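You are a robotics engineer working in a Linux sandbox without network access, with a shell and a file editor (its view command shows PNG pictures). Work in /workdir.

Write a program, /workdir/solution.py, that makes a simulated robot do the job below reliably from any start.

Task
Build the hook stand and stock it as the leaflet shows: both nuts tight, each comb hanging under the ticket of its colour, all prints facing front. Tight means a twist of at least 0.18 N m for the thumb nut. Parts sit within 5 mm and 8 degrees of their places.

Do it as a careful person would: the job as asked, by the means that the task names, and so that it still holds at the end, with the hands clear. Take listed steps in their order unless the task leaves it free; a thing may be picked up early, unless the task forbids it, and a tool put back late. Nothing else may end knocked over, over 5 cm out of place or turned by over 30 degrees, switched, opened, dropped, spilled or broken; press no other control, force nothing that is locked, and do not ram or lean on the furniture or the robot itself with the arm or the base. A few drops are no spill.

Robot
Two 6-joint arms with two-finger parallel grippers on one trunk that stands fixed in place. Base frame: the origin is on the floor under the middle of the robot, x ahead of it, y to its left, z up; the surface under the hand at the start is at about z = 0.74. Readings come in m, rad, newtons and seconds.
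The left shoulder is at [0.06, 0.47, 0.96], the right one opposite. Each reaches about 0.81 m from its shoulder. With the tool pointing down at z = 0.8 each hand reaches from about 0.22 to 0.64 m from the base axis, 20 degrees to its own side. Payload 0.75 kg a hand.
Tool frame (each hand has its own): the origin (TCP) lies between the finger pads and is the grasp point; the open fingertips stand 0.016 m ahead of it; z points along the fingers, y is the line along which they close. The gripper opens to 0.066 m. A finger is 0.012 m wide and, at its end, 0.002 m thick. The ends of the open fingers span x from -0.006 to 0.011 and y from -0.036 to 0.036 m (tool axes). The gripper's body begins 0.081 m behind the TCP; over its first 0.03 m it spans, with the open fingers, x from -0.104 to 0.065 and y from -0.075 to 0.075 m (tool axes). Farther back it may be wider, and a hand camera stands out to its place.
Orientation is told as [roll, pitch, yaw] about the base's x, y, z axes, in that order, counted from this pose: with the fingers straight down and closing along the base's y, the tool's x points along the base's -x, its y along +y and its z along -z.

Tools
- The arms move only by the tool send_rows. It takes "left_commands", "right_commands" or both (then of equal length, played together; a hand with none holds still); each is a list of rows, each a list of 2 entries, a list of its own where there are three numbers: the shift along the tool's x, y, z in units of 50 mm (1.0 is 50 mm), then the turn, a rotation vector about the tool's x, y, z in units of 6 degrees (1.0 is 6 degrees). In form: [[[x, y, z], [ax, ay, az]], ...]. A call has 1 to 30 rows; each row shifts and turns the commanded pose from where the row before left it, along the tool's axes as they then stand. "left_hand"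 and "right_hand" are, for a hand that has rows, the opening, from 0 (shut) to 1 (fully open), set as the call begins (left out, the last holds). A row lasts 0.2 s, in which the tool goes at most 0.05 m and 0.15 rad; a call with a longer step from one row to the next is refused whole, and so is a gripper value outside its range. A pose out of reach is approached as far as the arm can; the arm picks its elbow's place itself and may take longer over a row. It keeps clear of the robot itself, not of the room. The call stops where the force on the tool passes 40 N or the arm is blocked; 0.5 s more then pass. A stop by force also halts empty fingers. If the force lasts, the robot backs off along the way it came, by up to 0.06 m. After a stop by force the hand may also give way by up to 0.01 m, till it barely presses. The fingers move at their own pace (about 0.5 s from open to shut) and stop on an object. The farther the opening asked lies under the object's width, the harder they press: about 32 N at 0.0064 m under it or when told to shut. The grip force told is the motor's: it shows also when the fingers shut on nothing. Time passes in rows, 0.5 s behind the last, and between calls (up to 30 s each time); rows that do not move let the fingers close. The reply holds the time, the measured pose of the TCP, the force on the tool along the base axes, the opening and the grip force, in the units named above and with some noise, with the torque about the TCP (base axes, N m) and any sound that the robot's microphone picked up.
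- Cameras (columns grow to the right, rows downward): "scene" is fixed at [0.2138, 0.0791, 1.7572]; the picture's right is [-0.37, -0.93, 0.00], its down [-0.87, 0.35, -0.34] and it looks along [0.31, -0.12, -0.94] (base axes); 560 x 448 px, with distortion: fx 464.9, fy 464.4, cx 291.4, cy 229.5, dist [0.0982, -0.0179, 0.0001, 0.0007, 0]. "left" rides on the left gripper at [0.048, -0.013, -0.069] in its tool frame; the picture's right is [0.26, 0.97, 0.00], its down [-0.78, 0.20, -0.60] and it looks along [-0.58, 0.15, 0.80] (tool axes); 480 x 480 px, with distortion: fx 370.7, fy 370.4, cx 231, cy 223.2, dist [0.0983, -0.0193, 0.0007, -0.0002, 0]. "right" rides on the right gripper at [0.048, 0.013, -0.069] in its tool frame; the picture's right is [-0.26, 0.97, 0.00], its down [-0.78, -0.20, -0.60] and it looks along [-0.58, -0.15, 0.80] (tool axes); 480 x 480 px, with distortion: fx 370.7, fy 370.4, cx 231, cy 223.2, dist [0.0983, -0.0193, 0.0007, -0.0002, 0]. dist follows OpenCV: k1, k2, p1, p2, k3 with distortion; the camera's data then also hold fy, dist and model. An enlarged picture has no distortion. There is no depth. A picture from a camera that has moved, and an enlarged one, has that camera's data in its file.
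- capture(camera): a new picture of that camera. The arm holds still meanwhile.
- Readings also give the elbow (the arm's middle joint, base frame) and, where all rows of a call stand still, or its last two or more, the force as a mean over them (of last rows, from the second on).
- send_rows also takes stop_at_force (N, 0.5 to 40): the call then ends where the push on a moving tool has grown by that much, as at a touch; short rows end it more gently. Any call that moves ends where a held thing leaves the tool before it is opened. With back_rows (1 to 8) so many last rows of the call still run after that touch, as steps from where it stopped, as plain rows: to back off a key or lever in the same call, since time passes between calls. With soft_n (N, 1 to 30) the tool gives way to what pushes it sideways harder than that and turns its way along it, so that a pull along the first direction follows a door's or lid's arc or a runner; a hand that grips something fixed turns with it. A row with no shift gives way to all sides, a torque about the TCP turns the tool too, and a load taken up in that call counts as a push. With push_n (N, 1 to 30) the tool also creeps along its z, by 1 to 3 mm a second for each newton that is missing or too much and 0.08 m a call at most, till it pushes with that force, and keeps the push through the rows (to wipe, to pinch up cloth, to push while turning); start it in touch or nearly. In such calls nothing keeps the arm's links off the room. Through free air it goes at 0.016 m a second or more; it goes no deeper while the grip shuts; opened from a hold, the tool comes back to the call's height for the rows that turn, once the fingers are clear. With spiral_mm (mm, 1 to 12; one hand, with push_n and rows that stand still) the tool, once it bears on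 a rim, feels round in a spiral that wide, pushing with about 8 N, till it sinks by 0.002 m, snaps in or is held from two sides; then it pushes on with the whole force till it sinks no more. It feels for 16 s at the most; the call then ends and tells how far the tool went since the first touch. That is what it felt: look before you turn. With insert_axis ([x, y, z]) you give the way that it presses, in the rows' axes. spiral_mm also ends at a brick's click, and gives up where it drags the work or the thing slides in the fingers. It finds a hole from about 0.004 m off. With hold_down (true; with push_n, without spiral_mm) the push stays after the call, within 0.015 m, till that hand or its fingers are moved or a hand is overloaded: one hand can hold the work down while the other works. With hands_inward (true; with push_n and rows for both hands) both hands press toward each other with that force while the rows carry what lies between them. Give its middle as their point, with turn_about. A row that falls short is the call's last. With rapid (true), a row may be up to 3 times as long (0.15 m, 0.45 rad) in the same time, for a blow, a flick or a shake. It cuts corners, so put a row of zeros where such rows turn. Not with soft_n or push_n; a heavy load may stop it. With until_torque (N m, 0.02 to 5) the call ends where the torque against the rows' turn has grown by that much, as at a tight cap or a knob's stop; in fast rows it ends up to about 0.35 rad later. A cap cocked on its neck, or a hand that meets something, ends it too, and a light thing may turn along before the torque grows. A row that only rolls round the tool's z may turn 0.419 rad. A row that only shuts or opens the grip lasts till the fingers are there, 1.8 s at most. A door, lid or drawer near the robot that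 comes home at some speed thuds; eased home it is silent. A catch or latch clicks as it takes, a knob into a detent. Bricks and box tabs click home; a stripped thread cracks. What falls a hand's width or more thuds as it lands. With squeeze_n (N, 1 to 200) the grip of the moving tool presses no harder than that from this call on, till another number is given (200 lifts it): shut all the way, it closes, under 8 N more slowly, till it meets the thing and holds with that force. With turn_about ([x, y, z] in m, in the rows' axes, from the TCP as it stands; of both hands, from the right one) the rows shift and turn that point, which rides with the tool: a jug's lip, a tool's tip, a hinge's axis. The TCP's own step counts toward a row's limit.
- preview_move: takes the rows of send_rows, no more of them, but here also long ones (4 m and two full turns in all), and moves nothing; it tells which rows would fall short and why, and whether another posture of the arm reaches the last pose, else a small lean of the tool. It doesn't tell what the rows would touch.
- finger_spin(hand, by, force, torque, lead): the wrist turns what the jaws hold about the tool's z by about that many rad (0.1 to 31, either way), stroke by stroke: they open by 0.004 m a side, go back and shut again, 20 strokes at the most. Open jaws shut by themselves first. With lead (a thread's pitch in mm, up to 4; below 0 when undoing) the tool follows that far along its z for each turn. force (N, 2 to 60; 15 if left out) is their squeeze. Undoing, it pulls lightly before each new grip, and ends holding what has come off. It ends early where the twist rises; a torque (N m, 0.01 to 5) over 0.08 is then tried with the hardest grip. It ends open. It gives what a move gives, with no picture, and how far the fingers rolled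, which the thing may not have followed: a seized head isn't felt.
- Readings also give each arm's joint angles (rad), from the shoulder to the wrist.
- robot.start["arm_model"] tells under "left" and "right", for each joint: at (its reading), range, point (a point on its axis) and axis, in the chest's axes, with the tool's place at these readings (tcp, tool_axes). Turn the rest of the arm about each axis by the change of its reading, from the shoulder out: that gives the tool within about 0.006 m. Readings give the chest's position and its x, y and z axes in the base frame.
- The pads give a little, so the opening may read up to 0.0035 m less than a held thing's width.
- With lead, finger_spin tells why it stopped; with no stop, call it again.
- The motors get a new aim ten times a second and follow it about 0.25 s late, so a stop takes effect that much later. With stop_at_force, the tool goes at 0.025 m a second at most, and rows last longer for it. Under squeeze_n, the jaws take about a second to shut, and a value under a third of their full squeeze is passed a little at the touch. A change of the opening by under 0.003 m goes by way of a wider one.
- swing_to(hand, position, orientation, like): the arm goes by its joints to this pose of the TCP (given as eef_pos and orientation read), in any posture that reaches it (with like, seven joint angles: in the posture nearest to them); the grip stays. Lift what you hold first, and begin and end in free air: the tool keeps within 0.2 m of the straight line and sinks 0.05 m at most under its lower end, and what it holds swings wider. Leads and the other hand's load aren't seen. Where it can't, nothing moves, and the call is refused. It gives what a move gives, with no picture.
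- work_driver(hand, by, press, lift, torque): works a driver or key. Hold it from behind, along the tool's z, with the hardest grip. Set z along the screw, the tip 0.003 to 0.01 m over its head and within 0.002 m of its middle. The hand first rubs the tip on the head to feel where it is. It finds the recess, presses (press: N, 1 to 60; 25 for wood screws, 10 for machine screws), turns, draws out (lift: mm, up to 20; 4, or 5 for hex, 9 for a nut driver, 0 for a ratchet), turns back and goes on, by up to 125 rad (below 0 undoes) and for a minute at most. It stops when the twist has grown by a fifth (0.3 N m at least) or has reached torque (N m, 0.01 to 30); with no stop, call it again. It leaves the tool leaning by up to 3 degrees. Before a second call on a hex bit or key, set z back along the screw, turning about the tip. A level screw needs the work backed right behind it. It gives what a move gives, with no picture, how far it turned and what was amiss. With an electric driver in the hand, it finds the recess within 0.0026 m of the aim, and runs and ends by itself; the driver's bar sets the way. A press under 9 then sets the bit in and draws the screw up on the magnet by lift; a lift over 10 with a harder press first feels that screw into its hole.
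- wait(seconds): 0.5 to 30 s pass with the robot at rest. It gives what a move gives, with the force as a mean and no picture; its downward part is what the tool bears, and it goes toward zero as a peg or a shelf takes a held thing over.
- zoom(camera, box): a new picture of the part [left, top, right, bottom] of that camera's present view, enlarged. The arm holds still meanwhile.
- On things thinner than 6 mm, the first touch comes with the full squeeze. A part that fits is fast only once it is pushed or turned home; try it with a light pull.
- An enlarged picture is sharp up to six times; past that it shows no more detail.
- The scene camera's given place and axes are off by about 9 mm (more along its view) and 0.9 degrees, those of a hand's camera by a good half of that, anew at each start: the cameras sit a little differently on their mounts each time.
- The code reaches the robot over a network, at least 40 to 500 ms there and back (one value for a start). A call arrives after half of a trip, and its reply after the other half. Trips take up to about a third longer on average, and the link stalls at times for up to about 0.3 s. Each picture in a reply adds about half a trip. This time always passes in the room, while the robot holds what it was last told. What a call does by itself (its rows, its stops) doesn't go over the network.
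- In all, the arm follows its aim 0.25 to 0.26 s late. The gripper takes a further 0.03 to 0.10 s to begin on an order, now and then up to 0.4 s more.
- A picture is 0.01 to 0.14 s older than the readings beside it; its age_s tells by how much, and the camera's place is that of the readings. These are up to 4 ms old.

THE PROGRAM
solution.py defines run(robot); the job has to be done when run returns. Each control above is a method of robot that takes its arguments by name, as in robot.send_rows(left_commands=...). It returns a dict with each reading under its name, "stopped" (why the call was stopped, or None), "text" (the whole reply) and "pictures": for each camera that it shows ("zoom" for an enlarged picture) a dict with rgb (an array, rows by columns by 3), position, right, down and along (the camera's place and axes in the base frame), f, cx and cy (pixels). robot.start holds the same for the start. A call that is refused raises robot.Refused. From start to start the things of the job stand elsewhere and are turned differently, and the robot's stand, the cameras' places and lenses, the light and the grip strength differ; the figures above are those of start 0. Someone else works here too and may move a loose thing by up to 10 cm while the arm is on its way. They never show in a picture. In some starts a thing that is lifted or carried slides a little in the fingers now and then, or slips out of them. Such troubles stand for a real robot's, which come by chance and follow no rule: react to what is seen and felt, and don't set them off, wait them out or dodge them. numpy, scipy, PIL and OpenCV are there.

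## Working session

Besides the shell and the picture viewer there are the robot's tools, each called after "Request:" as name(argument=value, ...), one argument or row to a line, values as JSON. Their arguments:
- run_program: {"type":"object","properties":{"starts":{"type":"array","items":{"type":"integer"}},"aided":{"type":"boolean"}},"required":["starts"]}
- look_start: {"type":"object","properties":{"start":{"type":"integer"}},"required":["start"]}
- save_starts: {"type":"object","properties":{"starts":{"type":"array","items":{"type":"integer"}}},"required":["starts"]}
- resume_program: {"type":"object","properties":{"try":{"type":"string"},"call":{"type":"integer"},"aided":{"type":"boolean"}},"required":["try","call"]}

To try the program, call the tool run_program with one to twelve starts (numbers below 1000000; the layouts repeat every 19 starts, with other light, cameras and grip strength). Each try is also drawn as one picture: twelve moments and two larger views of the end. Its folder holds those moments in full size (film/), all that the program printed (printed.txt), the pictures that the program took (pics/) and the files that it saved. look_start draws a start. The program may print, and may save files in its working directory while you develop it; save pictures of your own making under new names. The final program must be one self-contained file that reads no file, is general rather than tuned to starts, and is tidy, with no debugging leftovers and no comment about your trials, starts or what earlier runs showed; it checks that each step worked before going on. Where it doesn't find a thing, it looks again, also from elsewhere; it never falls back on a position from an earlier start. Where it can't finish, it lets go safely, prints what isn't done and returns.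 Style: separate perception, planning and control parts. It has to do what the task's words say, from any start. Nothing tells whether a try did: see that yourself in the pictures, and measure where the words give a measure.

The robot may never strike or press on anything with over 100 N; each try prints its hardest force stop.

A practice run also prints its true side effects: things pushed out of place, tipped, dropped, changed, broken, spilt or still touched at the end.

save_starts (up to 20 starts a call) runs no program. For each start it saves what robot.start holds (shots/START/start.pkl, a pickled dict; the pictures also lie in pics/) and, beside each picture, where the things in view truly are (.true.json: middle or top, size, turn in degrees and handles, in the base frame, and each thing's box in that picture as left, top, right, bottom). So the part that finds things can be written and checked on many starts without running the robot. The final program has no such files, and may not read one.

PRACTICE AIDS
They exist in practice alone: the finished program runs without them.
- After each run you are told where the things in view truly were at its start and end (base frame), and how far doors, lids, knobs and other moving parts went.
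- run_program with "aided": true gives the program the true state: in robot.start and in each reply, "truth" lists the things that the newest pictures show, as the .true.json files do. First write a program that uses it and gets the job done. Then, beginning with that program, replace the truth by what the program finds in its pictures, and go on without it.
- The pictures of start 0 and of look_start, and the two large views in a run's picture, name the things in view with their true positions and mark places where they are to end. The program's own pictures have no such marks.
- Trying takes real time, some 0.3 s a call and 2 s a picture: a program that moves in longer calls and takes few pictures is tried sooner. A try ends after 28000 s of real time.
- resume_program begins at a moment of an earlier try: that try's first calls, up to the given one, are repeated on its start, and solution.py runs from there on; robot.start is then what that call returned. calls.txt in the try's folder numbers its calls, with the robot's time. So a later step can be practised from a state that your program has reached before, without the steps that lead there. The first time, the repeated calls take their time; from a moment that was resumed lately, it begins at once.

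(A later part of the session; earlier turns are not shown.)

```bash
cd /workdir; sed -n 1,290p src/e_plan.py
```

```text
# ======================================================================================
# Planning: grasps, routes for the parts, paths for the arms, places to watch from
# ======================================================================================

STANDOFF, LOOK_WIDTH = 45 * MM, 56 * MM

Grasps = namedtuple("Grasps", "poses widths costs")
# A part goes from a source to a place: the hand's pose on the part, and how wide the jaws open at either end.
Move = namedtuple("Move", "cost part arm grasp width place openings source", defaults=[None])


def back(distance):
    return pose((0, 0, -distance))


class Blocks:
    """Shapes at their places as six-sided blocks, each with the room that it wants round it."""

    def __init__(self, items):
        self.corners = np.concatenate([apply(T, shape.hulls) for shape, T, _ in items])
        self.normals = np.concatenate([shape.hull_normals @ T[:3, :3].T for shape, T, _ in items])
        self.room = np.concatenate([np.full(len(shape.hulls), room * MM) for shape, _, room in items])
        self.low, self.high = self.corners.min(1), self.corners.max(1)

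    @classmethod
    def of(cls, frames):
        return cls([(frame.shape, frame.world, 0) for frame in frames])

    def clearance(self, other, far=12 * MM):
        """The least gap to other blocks beyond the room wanted, or far if it is more than that."""
        room = self.room[:, None] + other.room
        rough = np.maximum(self.low[:, None] - other.high, other.low - self.high[:, None]).max(2)
        i, j = np.nonzero(rough - room < far)
        if not len(i):
            return far
        own, their = self.normals[i], other.normals[j]
        skew = unit(cross(own[:, :3, None], their[:, None, :3]).reshape(-1, 9, 3) + 1e-9)
        axes = np.concatenate([own, their, skew], 1).transpose(0, 2, 1)
        own, their = self.corners[i] @ axes, other.corners[j] @ axes
        gaps = np.maximum(own.min(1) - their.max(1), their.min(1) - own.max(1)).max(1)
        return min(far, (np.maximum(gaps, rough[i, j]) - room[i, j]).min())


def cheapest_way(picking, placing, tolls, ends, waits):
    """The cost and the legs (picks, place, hold) of the cheapest way from the first place to an end.

    The costs of picking and placing are given for each place and hold. With waits, the first move leads to no end.
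    """
    left = np.where(ends, 0, np.inf)
    for _ in range(2 - waits):
        left = np.where(ends, 0, tolls + (picking + (placing + left[:, None]).min(0)).min(1))
    onward, stop, legs = placing + left[:, None], 0, []
    ahead = np.where((ends & waits)[:, None], np.inf, onward)
    cost = (picking[0] + ahead.min(0)).min()
    while cost < np.inf and not ends[stop]:
        hold = (picking[stop] + ahead.min(0)).argmin()
        legs.append((1, stop, hold))
        stop, ahead = ahead[:, hold].argmin(), onward
        legs.append((0, stop, hold))
    return cost, legs


class Planner:
    """Chooses how things are to be done; it moves nothing."""
    RELAY_COST, CONTENT, MOST_CHECKS = 2.5, 4.5, 1200

    def __init__(self, world, arms, eyes):
        self.world, self.arms, self.eyes = world, arms, eyes
        self.grasp_sets, self.reserved, self.failed = {}, [], []

    def other(self, arm):
        return self.arms[1 - self.arms.index(arm)]

    def obstacles(self, *without, also=()):
        world = self.world
        things = [thing for thing in world.things() if set(without).isdisjoint(thing.chain())]
        held = [arm.held for arm in self.arms if arm.hand not in also]
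        return Blocks.of([thing for thing in things if thing not in held] + world.bounds + list(also))

    @staticmethod
    def gripper(arm, T, width, room=(6.0, 1.5)):
        fingers = [(finger.shape, T @ pose((0, sign * width / 2, 0)), room[1])
                   for finger, sign in zip(arm.fingers, (1, -1))]
        return [(arm.hand.shape, T, room[0])] + fingers

    def body(self, arm, T, width, room=(6.0, 1.5)):
        limbs = arm.links.chain(arm.calibration.true_joints(T))
        root = arm.calibration.mounts()[0]
        return self.gripper(arm, T, width, room) + [(limb.shape, root @ P, 15) for limb, P in zip(arm.limbs, limbs)]

    def grasps(self, part):
        """All poses of a hand on a part in which it touches the part with the fingertips alone."""
        if part.kind not in self.grasp_sets:
            found, blocks = [], Blocks([(part.shape, np.eye(4), 0)])
            pinch = PINCH * (UP if part.kind == "nut" else 1)
            for site, flip, angle in itertools.product(KINDS[part.kind].sites, (1, -1), range(0, 360, 10)):
                across, along = site.axis * flip, rot(site.axis * angle * DEG) @ unit(site.axis * site.axis[2] - UP)
                rotation = np.column_stack([np.cross(across, along), across, along])
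                T, width = pose(np.multiply(site.point, MM) - rotation @ pinch, rotation), site.width * MM
                trials = [(0, width + 2 * MM)] + [(d * MM, width + 10 * MM) for d in (0, 15, 30)]
                if all(Blocks(self.gripper(self.arms[0], T @ back(d), w, (5.0, 0.3))).clearance(blocks, MM) > 0
                       for d, w in trials):
                    found.append((T, width, site.cost))
            self.grasp_sets[part.kind] = Grasps(*map(np.array, zip(*found)))
        return self.grasp_sets[part.kind]

    def misgivings(self, arm, part):
        """For each grasp, its own cost and what the failures of grasps like it add."""
        grasps = self.grasps(part)
        costs = grasps.costs.copy()
        for move in self.failed:
            if move.part is part and move.arm is arm:
                costs += 1.2 * (np.abs(grasps.poses - move.grasp).max((1, 2)) < 0.2)
        return costs

    def efforts(self, arm, part, place, grasps=None):
        """For each grasp, how awkward it is to hold the part at a place; infinite where the arm cannot."""
        grasps, seat = self.grasps(part).poses if grasps is None else grasps, place.pose()
        hands = seat @ grasps
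        strain = arm.strain(np.stack([hands, hands @ back(STANDOFF), place.pose(place.length) @ grasps])).max(0)
        tilt = np.arccos(np.clip(-hands[:, 2, 2], -1, 1))
        lever = apply(seat, part.shape.balance) - hands[:, :3, 3] - hands[:, :3, :3] @ PINCH
        torque = np.abs((cross(lever, UP) * hands[:, :3, 1]).sum(1)) * KINDS[part.kind].weight / (30 * MM)
        lowest = (hands[:, 2, :3] @ arm.hand.shape.hulls.reshape(-1, 3).T).min(1) + hands[:, 2, 3]
        allowed = (strain < 1) & (tilt < 1.6) & (lowest > TABLE_HEIGHT + 6 * MM)
        if part.kind == "nut" and place.depth:
            allowed &= (grasps[:, 2, 2] < -0.99) & (arm.calibration.true_joints(hands)[:, 5] < 0)
        return np.where(allowed, 2.5 * strain ** 2 + 0.4 * tilt ** 2 + torque, np.inf)

    def room(self, arm, part, place, grasp, width, obstacles, picking):
        """What the nearness of other things costs at one end of a move, and the best opening there."""
        hand = place.pose() @ grasp
        marks = np.union1d(place.marks[1:], [place.length / 2])
        least = min(Blocks(self.body(arm, place.pose(s) @ grasp, width)).clearance(obstacles) for s in marks)
        if picking:
            looking = Blocks(self.body(arm, hand @ back(STANDOFF), max(LOOK_WIDTH, width + 10 * MM), (10.0, 5.0)))
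            least = min(least, looking.clearance(obstacles))
        options = [(np.inf, 0.0)]
        for extra, cost in ((18 * MM, 0.0), (10 * MM, 0.25)) if least > 0 else ():
            opening = min(width + extra, arm.FULL_WIDTH)
            gap = min(least, *(Blocks(self.body(arm, hand @ back(d * MM), opening)).clearance(obstacles)
                               for d in (0, 12, 28, 45)))
            if gap > 0:
                options.append((cost + 1.5 * (1 - gap / (12 * MM)) ** 2, opening))
        return min(options)

    def toll(self, part, relay, *surroundings):
        """What it costs to let a part wait in a place; a loose spot costs more, above all a cramped one."""
        if relay.depth:
            return self.RELAY_COST
        above = Blocks([(SHAPES["head room"], pose(relay.pose()[:3, 3]), 0)])
        return self.RELAY_COST + KINDS[part.kind].weight + 0.9 * any(above.clearance(near, MM) < 0 for near in surroundings)

    def journey(self, part, source, relays, goals, obstacles, later=None):
        """The first move on a part's easiest way to a goal, by up to two relays; or None.

        With later obstacles, the part is to wait at its first relay and to go on among those.
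        The room for the hand is guessed at first, and is worked out only along the way that seems best.
        """
        grasps, waits, later = self.grasps(part), later is not None, later or obstacles
        places = [source] + [place.turned(place.seat @ turn) for place in relays + goals for turn in part.turns]
        ends = np.arange(len(places)) > len(relays) * len(part.turns)
        tolls = np.repeat([self.toll(part, relay, obstacles, later) for relay in relays], len(part.turns))
        tolls = np.concatenate([[np.inf], tolls, np.zeros(ends.sum())])
        holds = list(itertools.product(self.arms, range(len(grasps.poses))))
        own = np.concatenate([self.misgivings(arm, part) for arm in self.arms])
        efforts = np.array([np.concatenate([self.efforts(arm, part, place) for arm in self.arms]) for place in places])
        rooms, openings = np.full((2, *efforts.shape), np.nan), {}
        for check in range(self.MOST_CHECKS):
            placing, picking = efforts + np.where(np.isnan(rooms), 0.15 + 0.002 * check, rooms)
            cost, legs = cheapest_way(picking + own, placing, tolls, ends, waits)
            if cost == np.inf:
                return None
            leg = next((leg for leg in [legs[0], legs[-1], *legs] if leg not in openings), None)
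            if leg is None:
                arm, k = holds[legs[0][2]]
                return Move(cost, part, arm, grasps.poses[k], grasps.widths[k], places[legs[1][1]],
                            (openings[legs[0]], openings[legs[1]]), source)
            picks, stop, (arm, k) = *leg[:2], holds[leg[2]]
            near = later if stop and (picks or ends[stop]) else obstacles
            rooms[leg], openings[leg] = self.room(arm, part, places[stop], grasps.poses[k], grasps.widths[k], near, picks)
            tolls[stop] += 0.05 * (rooms[leg] == np.inf and not ends[stop])
        return None

    def source(self, part, obstacles):
        """The place that a part must be taken from, or None if it carries something or cannot be got free.

        A loose part that lies under something is drawn out sideways first; one that is entangled is lifted high.
        """
        def gaps(place):
            return np.array([Blocks([(part.shape, place.pose(s), 0)]).clearance(obstacles, MM)
                             for s in np.arange(place.length, place.depth + 5 * MM, -6 * MM)])

        source = part.place.turned(part.local)
        if self.world.load(part):
            return None
        if gaps(source).min() > -MM:
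            return source
        if not source.depth and Blocks.of([part]).clearance(obstacles, MM) < -3 * MM:
            return Place(source.parent, source.seat, 0, [50 * UP])
        for length in (25, 45, 70, 95) * (not source.depth):
            shifts = [about_z(bearing * DEG) @ [length, 0, 2] for bearing in range(0, 360, 30)]
            ways = [Place(source.parent, source.seat, 0, [shift, shift + 20 * UP]) for shift in shifts]
            best = max(ways, key=lambda way: gaps(way).sum())
            if gaps(best)[:5].min() > 0 and np.all(np.diff(np.minimum(gaps(best), 0)) < MM):
                return best
        return None

    def route(self, part, targets):
        """The first move on the best way of a part to one of these places, by way of others if need be; or None."""
        obstacles = self.obstacles(part)
        source = self.source(part, obstacles)
        move = source and self.journey(part, source, [], targets, obstacles)
        if source and not (move and move.cost < self.CONTENT):
            move = self.journey(part, source, self.relays(part, targets, obstacles), targets, obstacles) or move
        return move

    def relays(self, part, targets, obstacles):
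        """The places, other than these targets, in which a part can wait."""
        places = [place for place in self.world.vacancies(part.kind) if part.kind != "nut"
                  and all(gap_between(place.pose(), target.pose())[0] > 0.01 for target in targets)
                  and (place.parent is not self.world.table or part.kind == "hook")]
        return places + (self.spots(part, obstacles) if part.kind not in FLAT else [])

    def tidying(self):
        """The next move that takes a hook that lies about back to its rail, if there is one."""
        rail = [place for place in self.world.vacancies("hook") if place.parent is self.world.table]
        moves = (self.route(hook, rail) for hook in self.world.of_kind("hook") if hook.parent and not hook.place.depth)
        return next(filter(None, moves), None)

    def unloading(self, move, again):
        """Where a part that is still held after a mishap goes: to its place again, to wait, or just down."""
        part, arm = move.part, move.arm
        obstacles, grasp = self.obstacles(part), inv(part.local)
        holders = [place for place in self.world.vacancies(part.kind) if place.parent is self.world.table]
        for places in ([move.place] * again, self.relays(part, [move.place], obstacles), holders, self.spots(part, obstacles)):
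            places = [place.turned(place.seat @ turn) for place in places for turn in part.turns]
            efforts = np.array([self.efforts(arm, part, place, grasp[None])[0] for place in places])
            for k in np.argsort(efforts)[:min(30, np.isfinite(efforts).sum())]:
                cost, opening = self.room(arm, part, places[k], grasp, move.width, obstacles, False)
                if cost < np.inf:
                    return move._replace(grasp=grasp, place=places[k], openings=(opening, opening))
        raise Trouble(f"there is no place to put the {part.name} down")

    def spots(self, part, obstacles):
        """Free places on the table and the mats where a part can be set down."""
        world, found = self.world, []
        lies = [T for T in part.lies if tilt_of(T) < (0.01 if part.kind != "hook" else 1.6)]
        lies = lies if part.kind not in FLAT else [np.eye(4)]
        yaws, step = {"bar": ((0, 90), 35), "hook": (range(0, 360, 45), 60)}.get(part.kind, ((0,), 45))
        across = [*range(-5, 470, step), *range(-5 - step, -440, -step), -458, 470]
        along = [*range(-136, 130, step), *(-125, -114) * (part.kind == "nut")]
        for x, y, yaw, lie in itertools.product(along, across, yaws, lies):
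            T = world.table.world @ at(x, y, 0, yaw) @ lie
            corners = apply(T, part.shape.bounds)
            middle = corners.mean(0)
            corners += unit(corners - middle) * 10 * MM
            grounds = [world.ground(corner) for corner in corners]
            kit = apply(inv(world.table.world), corners) / MM
            if np.ptp(grounds) < MM and kit[:, 0].min() > TABLE_FRONT and kit[:, 1].min() > TABLE_END:
                T = shifted(T, UP * (grounds[0] - TABLE_HEIGHT))
                blocks = Blocks([(part.shape, shifted(T, UP * 21 * MM), 14)])
                if all(blocks.clearance(others, MM) > 0 for others in [obstacles, *self.reserved]):
                    found.append(world.spot(T))
        return found

    def stow(self, part, stand, onward, gone=()):
        """The move to a spot that is not reserved, or None. When its turn comes, the part can be taken up there;
        with onward, it can go straight to its place on this stand."""
        world, obstacles = self.world, self.obstacles(part, *gone)
        built = [done for done in stand.parts if world.STEPS.index(done.kind) < world.STEPS.index(part.kind)]
        source, later = self.source(part, obstacles), self.obstacles(part, world.base, *gone, also=built)
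        spots = self.spots(part, obstacles) if source else []
        further_left = sum(other.world[1, 3] > part.world[1, 3] for other in world.of_kind(part.kind))
        goals = [stand.targets(part.kind)[further_left]] if onward else spots
        return self.journey(part, source, spots, goals, obstacles, later) if spots else None

    def clearing(self, way):
        """The next move that puts a loose part out of the base's way, if any; the long bar has first choice of a spot."""
        world = self.world
        swept, stand = Blocks([(world.base.shape, T, 10) for T in way]), world.finished(way[-1])
        loose = [part for part in world.known() if part is not world.base and not part.place.depth]
        bars, small = ([part for part in loose if (part.kind == "bar") == long] for long in (True, False))

        def in_the_way(part):
            return any(Blocks.of([part]).clearance(zone, MM) <= 0 for zone in self.reserved)

        self.reserved = [swept]
```

```bash
cd /workdir; sed -n 290,545p src/e_plan.py
```

```text
        self.reserved = [swept]
        foreseen = [self.stow(bar, stand, True, small) or self.stow(bar, stand, False, small)
                    for bar in filter(in_the_way, bars)]
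        kept, stuck = [Blocks([(move.part.shape, move.place.pose(), 20)]) for move in foreseen if move], []
        for onward, part in itertools.product((True, False), small + bars):
            self.reserved = [swept] + kept * (part in small)
            if in_the_way(part):
                if move := self.stow(part, stand, onward):
                    return move
                stuck.append(part)
        self.reserved = [swept]
        for part in filter(in_the_way, stuck):
            raise Trouble(f"the {part.name} cannot be put out of the base's way")
        self.reserved = []
        return None

    def base_goal(self):
        """Where the stand faces the robot with all its places in reach of the hands."""
        x, y, _ = apply(inv(self.world.table.world), [0.38, 0.0, TABLE_HEIGHT]) / MM
        return self.world.table.world @ at(max(x, TABLE_FRONT + 80), np.clip(y, MATS_Y[1][1] + 186, MATS_Y[0][0] - 186))

    def base_way(self):
        """Poses that lead the base to its goal. A wide turn is made midway between the mats.

        Half a turn goes the way round in which the arm that has farther to reach ends up with the nearer end.
        """
        start, goal = self.world.base.world, self.base_goal()
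        yaw, turn = yaw_of(start), wrap(yaw_of(goal) - yaw_of(start))
        stops = [(*start[:2, 3], yaw), (*goal[:2, 3], yaw + turn)]
        if abs(turn) > 25 * DEG:
            x, y, _ = apply(self.world.table.world, np.array([8, (MATS_Y[0][0] + MATS_Y[1][1]) / 2, 0]) * MM)
            if abs(turn) > 160 * DEG and turn * y < 0:
                turn -= np.sign(turn) * 2 * np.pi
            stops[1:] = [(x, y, yaw), (x, y, yaw + turn), (*goal[:2, 3], yaw + turn)]
        way = stops[:1]
        for first, last in zip(stops, stops[1:]):
            change = np.subtract(last, first)
            count = round((np.linalg.norm(change[:2]) + 0.17 * abs(change[2])) / 0.015)
            way += [first + change * (k + 1) / count for k in range(count)]
        return np.array([pose((x, y, TABLE_HEIGHT), about_z(yaw)) for x, y, yaw in way])

    def coverage(self, arm, way):
        """For each grasp on the base, its cost and how many poses of a way the arm can follow with it."""
        base = self.world.base
        hands = way[:, None] @ self.grasps(base).poses
        strain = np.maximum(arm.strain(hands), arm.strain(hands @ back(STANDOFF)))
        jumps = np.abs(np.diff(arm.calibration.true_joints(hands), axis=0, prepend=np.nan)).max(2) > 0.6
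        costs = 0.5 * self.efforts(arm, base, base.place.turned(base.local)) + self.grasps(base).costs
        return costs, np.cumprod((strain < 0.95) & ~jumps, 0).sum(0)

    def tow(self, arm, index, way, obstacles):
        """A hand's part in sliding the base, and the hand's blocks for as long as it has room on the way."""
        base, bodies = self.world.base, []
        grasp, width = self.grasps(base).poses[index], self.grasps(base).widths[index]
        with_load = Blocks.of([thing for thing in self.world.things() + self.world.bounds if thing is not base])
        cost, opening = self.room(arm, base, base.place.turned(base.local), grasp, width, with_load, True)
        for T in way if cost < np.inf else ():
            body = Blocks([item for d in (0, STANDOFF) for item in self.body(arm, T @ grasp @ back(d), opening, (10, 3))])
            if body.clearance(obstacles, MM) < 0:
                break
            bodies.append(body)
        return Move(cost, base, arm, grasp, width, base.place, (opening, opening)), bodies

    def slide(self, way):
        """The grips that take the heavy base farthest along a way, and the poses that they cover.

        The last grasp of each arm stands for none: one hand alone only draws the base nearer, by its middle.
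        """
        obstacles, points = self.obstacles(self.world.base), self.grasps(self.world.base).poses[:, :2, 3]
        (left, left_counts), (right, right_counts) = (self.coverage(arm, way) for arm in self.arms)
        costs = np.full((len(points) + 1,) * 2, np.inf)
        costs[:-1, :-1] = (left[:, None] + right + 1.0 / (np.linalg.norm(points[:, None] - points, axis=2) + 0.01)
                           + np.linalg.norm(points[:, None] + points, axis=2) / 0.12)
        costs[:-1, -1], costs[-1, :-1] = (cost + 16 + np.abs(points[:, 1]) / 0.02 for cost in (left, right))
        counts, tows = np.minimum.outer(np.append(left_counts, 5), np.append(right_counts, 5)), {}
        for _ in range(400):
            scores = np.where(counts >= min(3, len(way)), costs - 0.4 * counts, np.inf)
            pair = np.unravel_index(scores.argmin(), scores.shape)
            if scores[pair] == np.inf:
                break
            team, count = [(arm, k) for arm, k in zip(self.arms, pair) if k < len(points)], counts[pair]
            for arm, k in set(team) - set(tows):
                line = counts[k] if arm is self.arms[0] else counts[:, k]
                tows[arm, k] = self.tow(arm, k, way[:line.max()], obstacles)
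                np.minimum(line, len(tows[arm, k][1]), out=line)
            if counts[pair] == count and len(team) == 2:
                apart = [a.clearance(b, MM) > 0 for a, b in zip(*(tows[member][1] for member in team))]
                counts[pair] = np.cumprod(apart).sum()
            if counts[pair] == count:
                return [tows[member][0] for member in team], way[:count]
        raise Trouble("there is no way to slide the base")

    def posture(self, arm, joints, width):
        """An arm on its way, with what it holds."""
        upper, fore, T = arm.calibration.chain(joints)
        items = self.gripper(arm, T, width, (6.0, 3.0)) + [(limb.shape, P, 15) for limb, P in zip(arm.limbs, (upper, fore))]
        return Blocks(items + ([(arm.held.shape, T @ arm.held.local, 4)] if arm.held else []))

    def path(self, arm, goal, width, margin):
        """Postures that lead to the goal by straight legs, which away from the ends keep a margin; or None."""
        obstacles, ends = self.obstacles(also=self.other(arm).body), [arm.joints, goal]
        tight = [min(self.posture(arm, end, width).clearance(obstacles) - MM, 0) for end in ends]
        if tight[1] < -5 * MM:
            return None
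        nodes = ends + [via for end in ends for via in self.vias(arm, end)] + [self.parking(arm)]
        marks = [apply(arm.calibration.tool(end), PINCH) for end in ends]

        def free(a, b):
            shift, turn = gap_between(arm.links.tool(a), arm.links.tool(b))
            count = int((shift + 0.17 * turn + 0.1 * np.abs(b - a).max()) / (12 * MM)) + 2
            for share in sorted(np.linspace(0, 1, count), key=lambda share: (share * 7 + 0.5) % 1):
                joints = a + (b - a) * share
                tip = apply(arm.calibration.tool(joints), PINCH)
                need = min(margin, *(least + 0.3 * max(np.linalg.norm(tip - mark) - 15 * MM, 0)
                                      for least, mark in zip(tight, marks)))
                if self.posture(arm, joints, width).clearance(obstacles, margin + MM) < need:
                    return False
            return True

        def length(a, b):
            return 0.3 + np.abs((b - a) * [2, 2, 1.5, 0.7, 0.7, 0.7]).max()

        done, queue = set(), [(0.0, 0.0, [0])]
        while queue:
            _, cost, trail = heapq.heappop(queue)
            if trail[-1] in done or (len(trail) > 1 and not free(nodes[trail[-2]], nodes[trail[-1]])):
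                continue
            if trail[-1] == 1:
                return [nodes[k] for k in trail[1:]]
            done.add(trail[-1])
            for k in set(range(len(nodes))) - done:
                total = cost + length(nodes[trail[-1]], nodes[k])
                heapq.heappush(queue, (total + (k != 1) * length(nodes[k], goal), total, trail + [k]))
        return None

    @staticmethod
    def vias(arm, joints):
        """Postures above and behind a posture, with the hand turned the same way."""
        T = arm.calibration.tool(joints)
        inward = unit((arm.links.shoulder - T[:3, 3] + T[:3, 2] * arm.links.hand) * [1, 1, 0])
        shifts = [UP * up + inward * pull for up, pull in ((0.04, 0.005), (0.09, 0.02), (0.15, 0.05), (0.24, 0.12))]
        shifts += [-T[:3, 2] * 0.06, [-0.06, 0, 0.02], inward * 0.12 + UP * 0.06]
        vias = [arm.calibration.joints_for(shifted(T, shift)) for shift in shifts]
        return [via for via in vias if arm.links.strain(via) < 1.3 and np.abs(via - joints).max() < 1.3]

    def parking(self, arm):
        """A folded posture in which the arm hides least of the table from the scene camera."""
        spots = np.array(list(itertools.product(np.arange(0.25, 0.7, 0.04), np.arange(-0.56, 0.57, 0.04), [0.76])))
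        camera, options = self.eyes.scene_camera.world, []
        seen = apply(inv(camera), spots)
        for waist in (-0.3, 0.1, 0.5, 0.9, 1.3, 1.7):
            joints = np.array([arm.sign * waist, -0.6, 1.95, 0.0, 1.6, 0.0])
            body = [Frame("", T, None, frame.shape) for frame, T in zip(arm.body, arm.links.chain(joints))]
            hidden = (Caster(camera, body).cast(seen[:, :2] / seen[:, 2:])[0] < 8).sum()
            options.append((hidden + 3 * waist, joints))
        return min(options, key=lambda option: option[0])[1]

    def viewpoints(self, arm, point, distances, heights):
        """Poses of a hand whose camera looks at a point: the easiest one for each place of the camera."""
        found = []
        for distance, height, bearing in itertools.product(distances, heights, range(0, 360, 20)):
            along = about_z(bearing * DEG) @ about_y(height * DEG) @ X
            right = unit(np.cross(along, UP))
            camera = pose(point - along * distance, np.column_stack([right, np.cross(along, right), along]))
            hands = np.array([camera @ at(yaw=roll) for roll in range(0, 360, 30)]) @ inv(arm.camera.local)
            strain = arm.strain(hands) + 0.1 * np.abs(arm.calibration.true_joints(hands) - arm.joints).max(1)
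            found += [[hands[k] for k in np.argsort(strain)[:4] if strain[k] < 0.9]]
        return [hands for hands in found if hands]

    def inspections(self, arm):
        """Poses, well clear of all things, from which a hand's camera sees its own side of the kit in different ways."""
        obstacles, chosen = self.obstacles(also=self.other(arm).body), []
        for x, y in ((0, 290), (110, 280), (60, 120), (0, 210)):
            point = apply(self.world.table.world, np.array([x, arm.sign * y, 20]) * MM)
            hands = [T for group in self.viewpoints(arm, point, (0.27,), (45, 65)) for T in group
                     if Blocks(self.body(arm, T, arm.FULL_WIDTH, (45.0, 45.0))).clearance(obstacles, MM) > 0]
            if hands:
                postures = arm.calibration.true_joints(np.array(hands))
                known = arm.calibration.true_joints(np.array([arm.hand.world, *chosen]))
                novelty = np.linalg.norm(postures[:, None] - known, axis=2).min(1)
                chosen.append(hands[np.argmin(np.abs(novelty - 1.3) + arm.links.strain(postures))])
        return chosen

    def rounds(self, first):
        """Arms and points of the table to look at in a search, beginning with this point if there is one."""
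        points = apply(self.world.table.world, np.array(list(itertools.product((-80, 130), range(-400, 500, 200), [0]))) * MM)
        points = points[np.argsort(points[:, 1], kind="stable")]
        for point in ([] if first is None else [first]) + list(points):
            for arm in self.arms:
                if arm.sign * point[1] > -0.1:
                    yield arm, point

    def outlooks(self, arm, point, heights):
        """Poses, well clear of all things, from which a hand's camera looks at a point."""
        obstacles = self.obstacles(also=self.other(arm).body)
        for hands in self.viewpoints(arm, point, (0.28,), heights):
            yield from itertools.islice((T for T in hands if Blocks(
                self.body(arm, T, arm.FULL_WIDTH, (35.0, 35.0))).clearance(obstacles, MM) > 0), 1)

    def overlook(self, arm, point):
        """An easy pose from which a hand's camera looks down at a point as steeply as it can; or None."""
        for height in (75, 55, 38):
            if hands := list(self.outlooks(arm, point, (height,))):
                return min(hands, key=arm.strain)
        return None

    def vantage(self, arm, parts):
        """The pose from which a hand's camera shows these parts best; or None."""
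        middle = np.mean([apply(part.world, part.shape.middle) for part in parts], 0)
        fit, options = Fit([self.eyes.lenses[arm]], parts, self.eyes.scenery(), {arm.hand: doubt(1, 1)}), [(0.0, None)]
        for T in list(self.outlooks(arm, middle, (20, 40, 65))):
            with arm.imagined(T):
                fit.sample()
            options.append((sum(fit.count(part) ** 0.5 for part in parts), T))
        return max(options, key=lambda option: option[0])[1]

    def lookout(self, watcher, part, place, avoid=None):
        """Where the free hand best sees a held part at the mouth of a place; None if it may stay where it is."""
        worker, eyes = self.other(watcher), self.eyes
        hands = [place.pose(s) @ inv(part.local) for s in (0, place.length)]
        hands += [hands[0] @ back(STANDOFF)]
        busy = Blocks([item for T in hands for item in self.body(worker, T, 0.04, (12.0, 12.0))])
        obstacles, tips = self.obstacles(also=worker.body), apply(place.pose(place.depth), part.tips)
        carriers = place.parent.chain()[:-1]
        free = {part: eyes.doubt_of(part), worker.hand: doubt(2, 0.3), watcher.hand: doubt(2, 0.3)}
        free.update({carrier: eyes.doubt_of(carrier) for carrier in carriers[:1]})
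        fit = Fit([], [part, *(carriers or self.world.mats)], eyes.scenery(), free, limit=80)

        def foresee(*views):
            fit.views = views
            return fit.foresee()

        def blur(T, others=None):
            with watcher.imagined(T):
                others = foresee(eyes.lenses[worker], *eyes.foreseen(None, tips)) if others is None else others
                fit.normal = np.eye(len(others)) + 0.3 * others + foresee(*eyes.foreseen(watcher, tips))
            return np.mean([np.linalg.norm(fit.spread(part, place.parent, tip)[:3] * [1, 1, 0.5]) for tip in part.tips])

        def clear(T):
            blocks = Blocks(self.body(watcher, T, watcher.FULL_WIDTH, (22.0, 22.0)))
            return blocks.clearance(obstacles, MM) > 0 and blocks.clearance(busy, MM) > 0

        hands = [T for group in self.viewpoints(watcher, tips.mean(0), (0.2, 0.3), (12, 30, 50))
                 for T in itertools.islice(filter(clear, group), len(tips))
                 if avoid is None or gap_between(T, avoid)[0] > 0.06]
        with watcher.imagined(watcher.calibration.tool(self.parking(watcher))):
            usual = foresee(eyes.lenses[worker], *eyes.foreseen(None, tips))
        options = [(blur(T), T) for T in sorted(hands, key=lambda T: blur(T, usual))[:8]]
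        if avoid is None and clear(watcher.hand.world):
            options.append((0.8 * blur(watcher.hand.world), None))
        if not options:
            raise Trouble(f"there is no place from which to watch the {part.name}")
        return min(options, key=lambda option: option[0])[1]
```

```bash
cd /workdir; cat src/f_arm.py; cat batch.sh mk.sh build.sh
```

```text
# ======================================================================================
# Control: the arms
# ======================================================================================

class Links:
    """Kinematics of an arm with waist, shoulder, elbow and a wrist whose three axes meet."""

    def __init__(self, model, chest):
        self.used = [i for i, (low, high) in enumerate(model["range"]) if high > low]
        points, axes, angles = (np.array(model[key])[self.used] for key in ("point", "axis", "at"))
        self.signs = np.where([True, False, False, True, False, True], np.sign(axes[0, 2]), 1.0)
        self.limits = np.array(model["range"])[self.used]
        self.shoulder = points[1] + chest
        upper = points[2] - points[1]
        self.upper, self.fore = np.linalg.norm(upper), np.linalg.norm(points[4] - points[2])
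        self.hand = np.linalg.norm(model["tcp"] - points[4])
        self.crook = np.arctan2(upper @ about_z(angles[0] * self.signs[0])[:, 0], upper[2]) - angles[1]

    def chain(self, joints):
        """Poses of the upper arm, the forearm and the tool."""
        waist = about_z(joints[0])
        upper, fore = waist @ about_y(joints[1] + self.crook), waist @ about_y(joints[1] + joints[2])
        tool = fore @ about_z(joints[3]) @ about_y(joints[4]) @ about_z(joints[5])
        elbow = self.shoulder + upper[:, 2] * self.upper
        tcp = elbow + fore[:, 2] * self.fore + tool[:, 2] * self.hand
        return pose(self.shoulder, upper), pose(elbow, fore), pose(tcp, tool)

    def tool(self, joints):
        return self.chain(joints)[2]

    def jacobian(self, joints):
        upper, fore, tool = self.chain(joints)
        axes = np.array([UP, upper[:3, 1], fore[:3, 1], fore[:3, 2], fore[:3, :3] @ about_z(joints[3])[:, 1], tool[:3, 2]])
        levers = [tool[:3, 3] - self.shoulder] * 2 + [tool[:3, 3] - fore[:3, 3]] + [tool[:3, 2] * self.hand] * 3
        return np.hstack([cross(axes, np.array(levers)), axes]).T

    def joints_for(self, T):
        """The postures with the elbow up and the wrist bent down; the arm is straight if a pose is too far."""
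        x, y, z = np.moveaxis(T[..., :3, 3] - T[..., :3, 2] * self.hand - self.shoulder, -1, 0)
        cosine = (x * x + y * y + z * z - self.upper ** 2 - self.fore ** 2) / (2 * self.upper * self.fore)
        waist, bend = np.arctan2(y, x), np.arccos(np.clip(cosine, -1, 1))
        lean = (np.arctan2(np.hypot(x, y), z)
                - np.arctan2(self.fore * np.sin(bend), self.upper + self.fore * np.cos(bend)))
        cw, sw, cp, sp = (f(angle)[..., None] for angle in (waist, lean + bend) for f in (np.cos, np.sin))
        outward, sideways = cw * T[..., 0, :3] + sw * T[..., 1, :3], cw * T[..., 1, :3] - sw * T[..., 0, :3]
        across, along = cp * outward - sp * T[..., 2, :3], sp * outward + cp * T[..., 2, :3]
        return np.stack([waist, lean - self.crook, bend + self.crook, np.arctan2(sideways[..., 2], across[..., 2]),
                         np.arccos(np.clip(along[..., 2], -1, 1)), np.arctan2(along[..., 1], -along[..., 0])], -1)

    def strain(self, joints):
        """0 for an easy posture, 1 where the arm is as stretched or a joint as far turned as may be used."""
        margins = np.minimum(joints - self.limits[:, 0], self.limits[:, 1] - joints).min(-1)
        return np.max([(1.0 - joints[..., 2] + self.crook) / 0.6, (0.6 - joints[..., 4]) / 0.35,
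                       (0.4 - margins) / 0.3, (np.abs(joints[..., 3]) - 1.3) / 0.8, 0 * margins], 0)

    def slack(self, joints):
        """How far each joint's command must run ahead before it turns; the shoulder's grows with its load."""
        reach = self.upper * np.sin(joints[1] + self.crook) + self.fore * np.sin(joints[1] + joints[2])
        return np.array([2.6, 5.8 + 31 * abs(reach), 8.0, 3.0, 4.3, 3.3]) * 1e-3


class Calibration:
    """Where the tool truly is for a reading: joint offsets, sag and the arm's place, learnt from pictures."""
    NOISE = doubt(0.8, 0.15).sizes

    def __init__(self, links):
        self.links = links
        self.values = np.zeros(19)
        root = doubt((12, 12, 3), (0.3, 0.3, 0.7)).sizes
        self.covariance = np.diag(np.concatenate([[0.025] * 6, [0.02] * 4, root, [0.4 * DEG] * 3]) ** 2)
        self.last, self.rest = np.full(6, 9.0), np.zeros(6)

    def loads(self, joints):
        """What the offsets and the weight of the outer arm add to each joint, for each of their values."""
        drop = self.links.jacobian(joints)[2]
        return np.hstack([np.eye(6), np.diag(-drop / [1, 0.5, 0.3, 0.2, 0.2, 1])[:, 1:5]])

    def offsets(self, joints):
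        nearness = np.exp(-np.sum((joints - self.last) ** 2) / 0.3)
        return self.loads(joints) @ self.values[:10] + self.rest * nearness

    def mounts(self):
        shoulder = pose(self.links.shoulder)
        return twisted(shoulder, self.values[10:16]) @ inv(shoulder), pose(rotation=rot(self.values[16:]))

    def chain(self, joints):
        (root, tip), (upper, fore, tool) = self.mounts(), self.links.chain(joints + self.offsets(joints))
        return root @ upper, root @ fore, root @ tool @ tip

    def tool(self, joints):
        return self.chain(joints)[2]

    def true_joints(self, T):
        root, tip = self.mounts()
        return self.links.joints_for(inv(root) @ T @ inv(tip))

    def joints_for(self, T):
        """What the joints read when the tool is truly at this pose."""
        joints = true = self.true_joints(T)
        for _ in range(2):
            joints = true - self.offsets(joints)
        return joints

    def effects(self, joints):
        T, root = self.tool(joints), np.eye(6)
        root[:3, 3:] = cross(np.eye(3), T[:3, 3] - self.links.shoulder).T
        return np.hstack([self.links.jacobian(joints) @ self.loads(joints), root, np.eye(6)[:, 3:] @ T[:3, :3]])

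    def uncertainty(self, joints):
        """The doubt of the tool's place at a posture."""
        effects = np.kron(np.eye(2), self.tool(joints)[:3, :3].T) @ self.effects(joints)
        return Doubt(np.sqrt(np.diag(effects @ self.covariance @ effects.T) + 2 * self.NOISE ** 2), np.eye(4))

    def learn(self, joints, seen, trusted):
        """Takes in the tool's place as seen; only a well seen place in a new posture teaches the whole model."""
        self.rest = np.zeros(6)
        if trusted and np.abs(joints - self.last).max() > 0.08:
            effects = self.effects(joints)
            gain = self.covariance @ effects.T @ np.linalg.inv(
                effects @ self.covariance @ effects.T + np.diag(self.NOISE ** 2))
            self.values += gain @ twist_between(self.tool(joints), seen)
            self.covariance -= gain @ effects @ self.covariance
        self.last = joints.copy()
        self.rest = wrap(self.true_joints(seen) - joints - self.offsets(joints))


class Arm:
    """One arm with its gripper and camera. Its frames tell where they truly are.

    The joints stop short of their command by their friction. So the command carries a lead in the sense in which
    each joint is to turn, and the lag that the last moves have shown. While its fingers are at a part, opening is
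    how far they may open there; dock is the place that a held part is going into or out of.
    """
    FULL_WIDTH = 0.066
    STILL = [[0.0, 0.0, 0.0], [0.0, 0.0, 0.0]]

    def __init__(self, robot, side):
        self.robot, self.side, self.sign = robot, side, 1 if side == "left" else -1
        self.links = Links(robot.start["arm_model"][side], np.array(robot.start["chest position"]))
        self.calibration = Calibration(self.links)
        self.hand = Frame(f"{side} hand", np.eye(4), None, SHAPES[f"{side} hand"])
        self.fingers = [Frame(name, np.eye(4), self.hand, SHAPES[name]) for name in ("first finger", "second finger")]
        self.limbs = [Frame(name, np.eye(4), None, SHAPES[name]) for name in ("upper arm", "forearm")]
        self.joints = self.width = self.reply = self.held = self.dock = self.opening = None
        self.command = self.sense = self.lag = self.lag_variance = None
        self.read(robot.start)
        self.forget_command()
        self.told_mount = inv(self.links.tool(self.joints)) @ camera_pose(robot.start["pictures"][side])
        self.camera = Frame(f"{side} camera", self.told_mount, self.hand)

    @property
    def body(self):
        return self.limbs + [self.hand] + self.fingers

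    @property
    def lead(self):
        return self.sense * self.links.slack(self.joints)

    def strain(self, T):
        return self.links.strain(self.calibration.true_joints(T))

    @contextlib.contextmanager
    def imagined(self, T):
        """Lets the arm's frames stand for a while as if the open hand were at this pose."""
        real = self.joints, self.width
        self.joints, self.width = self.calibration.joints_for(T), self.FULL_WIDTH
        self.place_frames()
        try:
            yield
        finally:
            self.joints, self.width = real
            self.place_frames()

    def read(self, reply):
        """Takes the joint angles from a reply, made finer by the tool's pose that it tells."""
        roll, pitch, yaw = reply[f"{self.side}_orientation"]
        told = pose(reply[f"{self.side}_eef_pos"], about_z(yaw) @ about_y(pitch) @ rot([roll, 0, 0]) @ about_y(np.pi))
        self.width, self.reply = reply[f"{self.side}_width"], reply
        self.match(np.array(reply[f"{self.side}_joint angles"])[self.links.used] * self.links.signs, told, 8.0)

    def read_picture(self, picture):
        """Joints creep while they wait; a picture tells where they have got to."""
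        self.match(self.joints, camera_pose(picture) @ inv(self.told_mount), 2.0)

    def match(self, joints, told, weight):
        weights = np.repeat([weight, 1.0], 3)
        jacobian = self.links.jacobian(joints) * weights[:, None]
        error = twist_between(self.links.tool(joints), told) * weights
        self.joints = joints + np.linalg.solve(jacobian.T @ jacobian + 0.003 * weight * np.eye(6), jacobian.T @ error)
        self.place_frames()

    def place_frames(self):
        self.limbs[0].local, self.limbs[1].local, self.hand.local = self.calibration.chain(self.joints)
        for finger, sign in zip(self.fingers, (1, -1)):
            finger.local = pose((0, sign * self.width / 2, 0))

    def rows_to(self, aim, pace=1.0):
        """Rows that take the motors' command straight to these joint angles."""
        poses = [self.links.tool(joints) for joints in np.linspace(self.command, aim, 9)]
        shift, turn = np.max([gap_between(a, b) for a, b in zip(poses, poses[1:])], 0) * 8
        count = int(max(shift / 0.044, turn / 0.135) / pace) + 1
        poses = [self.links.tool(joints) for joints in np.linspace(self.command, aim, count + 1)]
        self.command = np.array(aim)
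        steps = [inv(a) @ b for a, b in zip(poses, poses[1:])]
        return [[(step[:3, 3] / 0.05).tolist(), (rotvec(step[:3, :3]) / (6 * DEG)).tolist()] for step in steps]

    def send(self, rows, width=None, **options):
        if width is not None:
            options[f"{self.side}_hand"] = float(np.clip(width / self.FULL_WIDTH, 0, 1))
        for first in range(0, len(rows), 30):
            self.read(self.robot.send_rows(**{f"{self.side}_commands": rows[first:first + 30]}, **options))
            if self.reply["stopped"]:
                self.forget_command()
                raise Trouble(f"the {self.side} arm was stopped: {self.reply['stopped']}")

    def forget_command(self):
        self.command, self.sense, self.lag, self.lag_variance = self.joints.copy(), np.zeros(6), np.zeros(6), 1e-4

    def learn_lag(self, turned):
        """A joint that has turned shows its lag, give or take its stickiness; one that has not only bounds it."""
        behind, slack, way = self.command - self.joints, self.links.slack(self.joints), np.linalg.norm(turned)
        sense = np.where(np.abs(self.sense) == 1, self.sense, np.sign(turned))
        shown = np.where(np.abs(turned) > 1.5e-3, behind - sense * slack, np.clip(self.lag, behind - slack, behind + slack))
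        variance = self.lag_variance + 0.0006 ** 2 + (0.02 * way) ** 2
        gain = variance / (variance + 0.0025 ** 2 + (0.015 * way) ** 2)
        self.lag, self.lag_variance = self.lag + gain * (shown - self.lag), (1 - gain) * variance

    def set_width(self, width, **options):
        self.send([self.STILL], width, **options)
        self.lag_variance += 0.002 ** 2

    def shut(self, squeeze=200):
        self.set_width(0.0, squeeze_n=squeeze)

    def roll(self, goal, step=0.41, **options):
        """Turns the last joint alone to this angle; tells whether a rise in the torque ended that early."""
        angle = goal - self.command[5]
        count = int(abs(angle) / step) + 1
        rows = [[[0.0, 0.0, 0.0], [0.0, 0.0, angle / count / (6 * DEG)]]] * count
        self.command[5], self.sense[5] = goal, np.sign(angle)
        try:
            self.send(rows, **options)
        except Trouble:
            if "torque" not in self.reply["stopped"]:
                raise
        return bool(self.reply["stopped"])

    def lead_for(self, joints, change):
        """The lead for a change that ends at this posture; a joint that is to stand still is given less of it."""
        self.sense = np.where(np.abs(change) > 1e-3, np.sign(change), self.sense / 2)
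        return self.sense * self.links.slack(joints)

    def follow(self, path, pace=1.0, width=None):
        """Goes through these postures; joints that turn back first take up their slack."""
        rows, start, last, lead = [], self.joints, self.joints, self.lead
        for joints in path:
            before, lead = lead, self.lead_for(joints, joints - last)
            if np.abs(lead - before).max() > 0.01 and np.abs(joints - last).max() > 0.01:
                rows += self.rows_to(last + self.lag + self.sense * self.links.slack(last))
            self.lag = self.lag * np.exp(-np.sum((joints - last) ** 2))
            rows += self.rows_to(joints + self.lag + lead, pace)
            last = joints
        self.send(rows + [self.STILL] * (len(rows) > 4), width)
        self.learn_lag(self.joints - start)

    def line(self, *poses):
        """Postures along straight lines from the hand's place through these poses."""
        path, last = [], self.hand.world
        for T in poses:
            twist = twist_between(last, T)
            count = int(max(np.linalg.norm(twist[:3]) / 0.02, np.linalg.norm(twist[3:]) / 0.1)) + 1
            path += [self.calibration.joints_for(twisted(last, twist * k / count)) for k in range(1, count + 1)]
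            last = T
        path = np.array(path)
        if self.links.strain(path).max() > 1.5 or np.abs(np.diff([self.joints, *path], axis=0)).max() > 0.8:
            raise Trouble(f"the {self.side} arm cannot go straight there")
        return path

    def step_to(self, T, point=PINCH, lean=0.5 * DEG):
        """A short move that puts a point of the hand right and leaves a slight lean as it is; gives the miss."""
        now, aim = self.hand.world, apply(T, point)
        turn = twist_between(now, T)[3:]
        rotation = rot(turn * (np.linalg.norm(turn) > lean)) @ now[:3, :3]
        self.follow(self.line(pose(aim - rotation @ point, rotation)), 0.5)
        return aim - apply(self.hand.world, point)

    def creep(self, poses, point=PINCH, lean=0.5 * DEG):
        """Steps through these poses, and gives up if the hand is held back."""
        lag, shortfalls = self.lag, 0
        for T in poses:
            way = unit(apply(T, point) - apply(self.hand.world, point))
            miss = self.step_to(T, point, lean)
            shortfalls = shortfalls + 1 if miss @ way > 5 * MM else 0
            if shortfalls > 1 or np.linalg.norm(miss) > 15 * MM:
                self.ease(lag)
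                raise Trouble(f"something is in the way of the {self.side} hand")

    def ease(self, lag):
        """Takes back the push that has built up since the command had this lag."""
        self.lag, self.sense = lag, self.sense / 2
        self.send(self.rows_to(self.joints + self.lead + lag))


def steer(aims):
    """Sends each arm's command toward its pose in one call; what the arms fall short by is left as a pull."""
    rows = {}
    for arm, T in aims.items():
        joints = arm.calibration.joints_for(T)
        lead = arm.lead_for(joints, joints - (arm.command - arm.lead - arm.lag))
        rows[arm] = arm.rows_to(joints + lead + arm.lag, 0.15)
    count = max(map(len, rows.values()))
    reply = arm.robot.send_rows(**{f"{arm.side}_commands": own + [arm.STILL] * (count - len(own))
                                   for arm, own in rows.items()})
    for arm in aims:
        arm.read(reply)
        if reply["stopped"]:
            arm.forget_command()
    return not reply["stopped"]
#!/bin/bash
# batch.sh MINUTES [STATE] [UNTIL] [ROW] [MOST]
cd /workdir
echo "def patch(job): DEV.update(most=${5:-6}, row=${4:-3}, stop=$(( $(date +%s) + $1 * 60 )))" > /tmp/p1.py
./mk.sh ${2:--} ${3:-none} /tmp/p1.py
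#!/bin/bash
# mk.sh STATE(run:call or -) UNTIL [exp file]
cd /workdir
if [ "$1" = "-" ]; then S=None; else S="'/workdir/runs/${1%:*}/state$(printf %04d ${1#*:}).pkl'"; fi
printf "\nSTATE, UNTIL = $S, '$2'\ndef patch(job): pass\n" > /tmp/cfg.py
./build.sh /tmp/cfg.py exp/go.py $3
#!/bin/bash
cd /workdir
if [ -z "$1" ]; then cat src/*.py > solution.py; else cat src/*.py dev/hooks.py "$@" > solution.py; fi
python3 -c "import ast;ast.parse(open('solution.py').read())"
```

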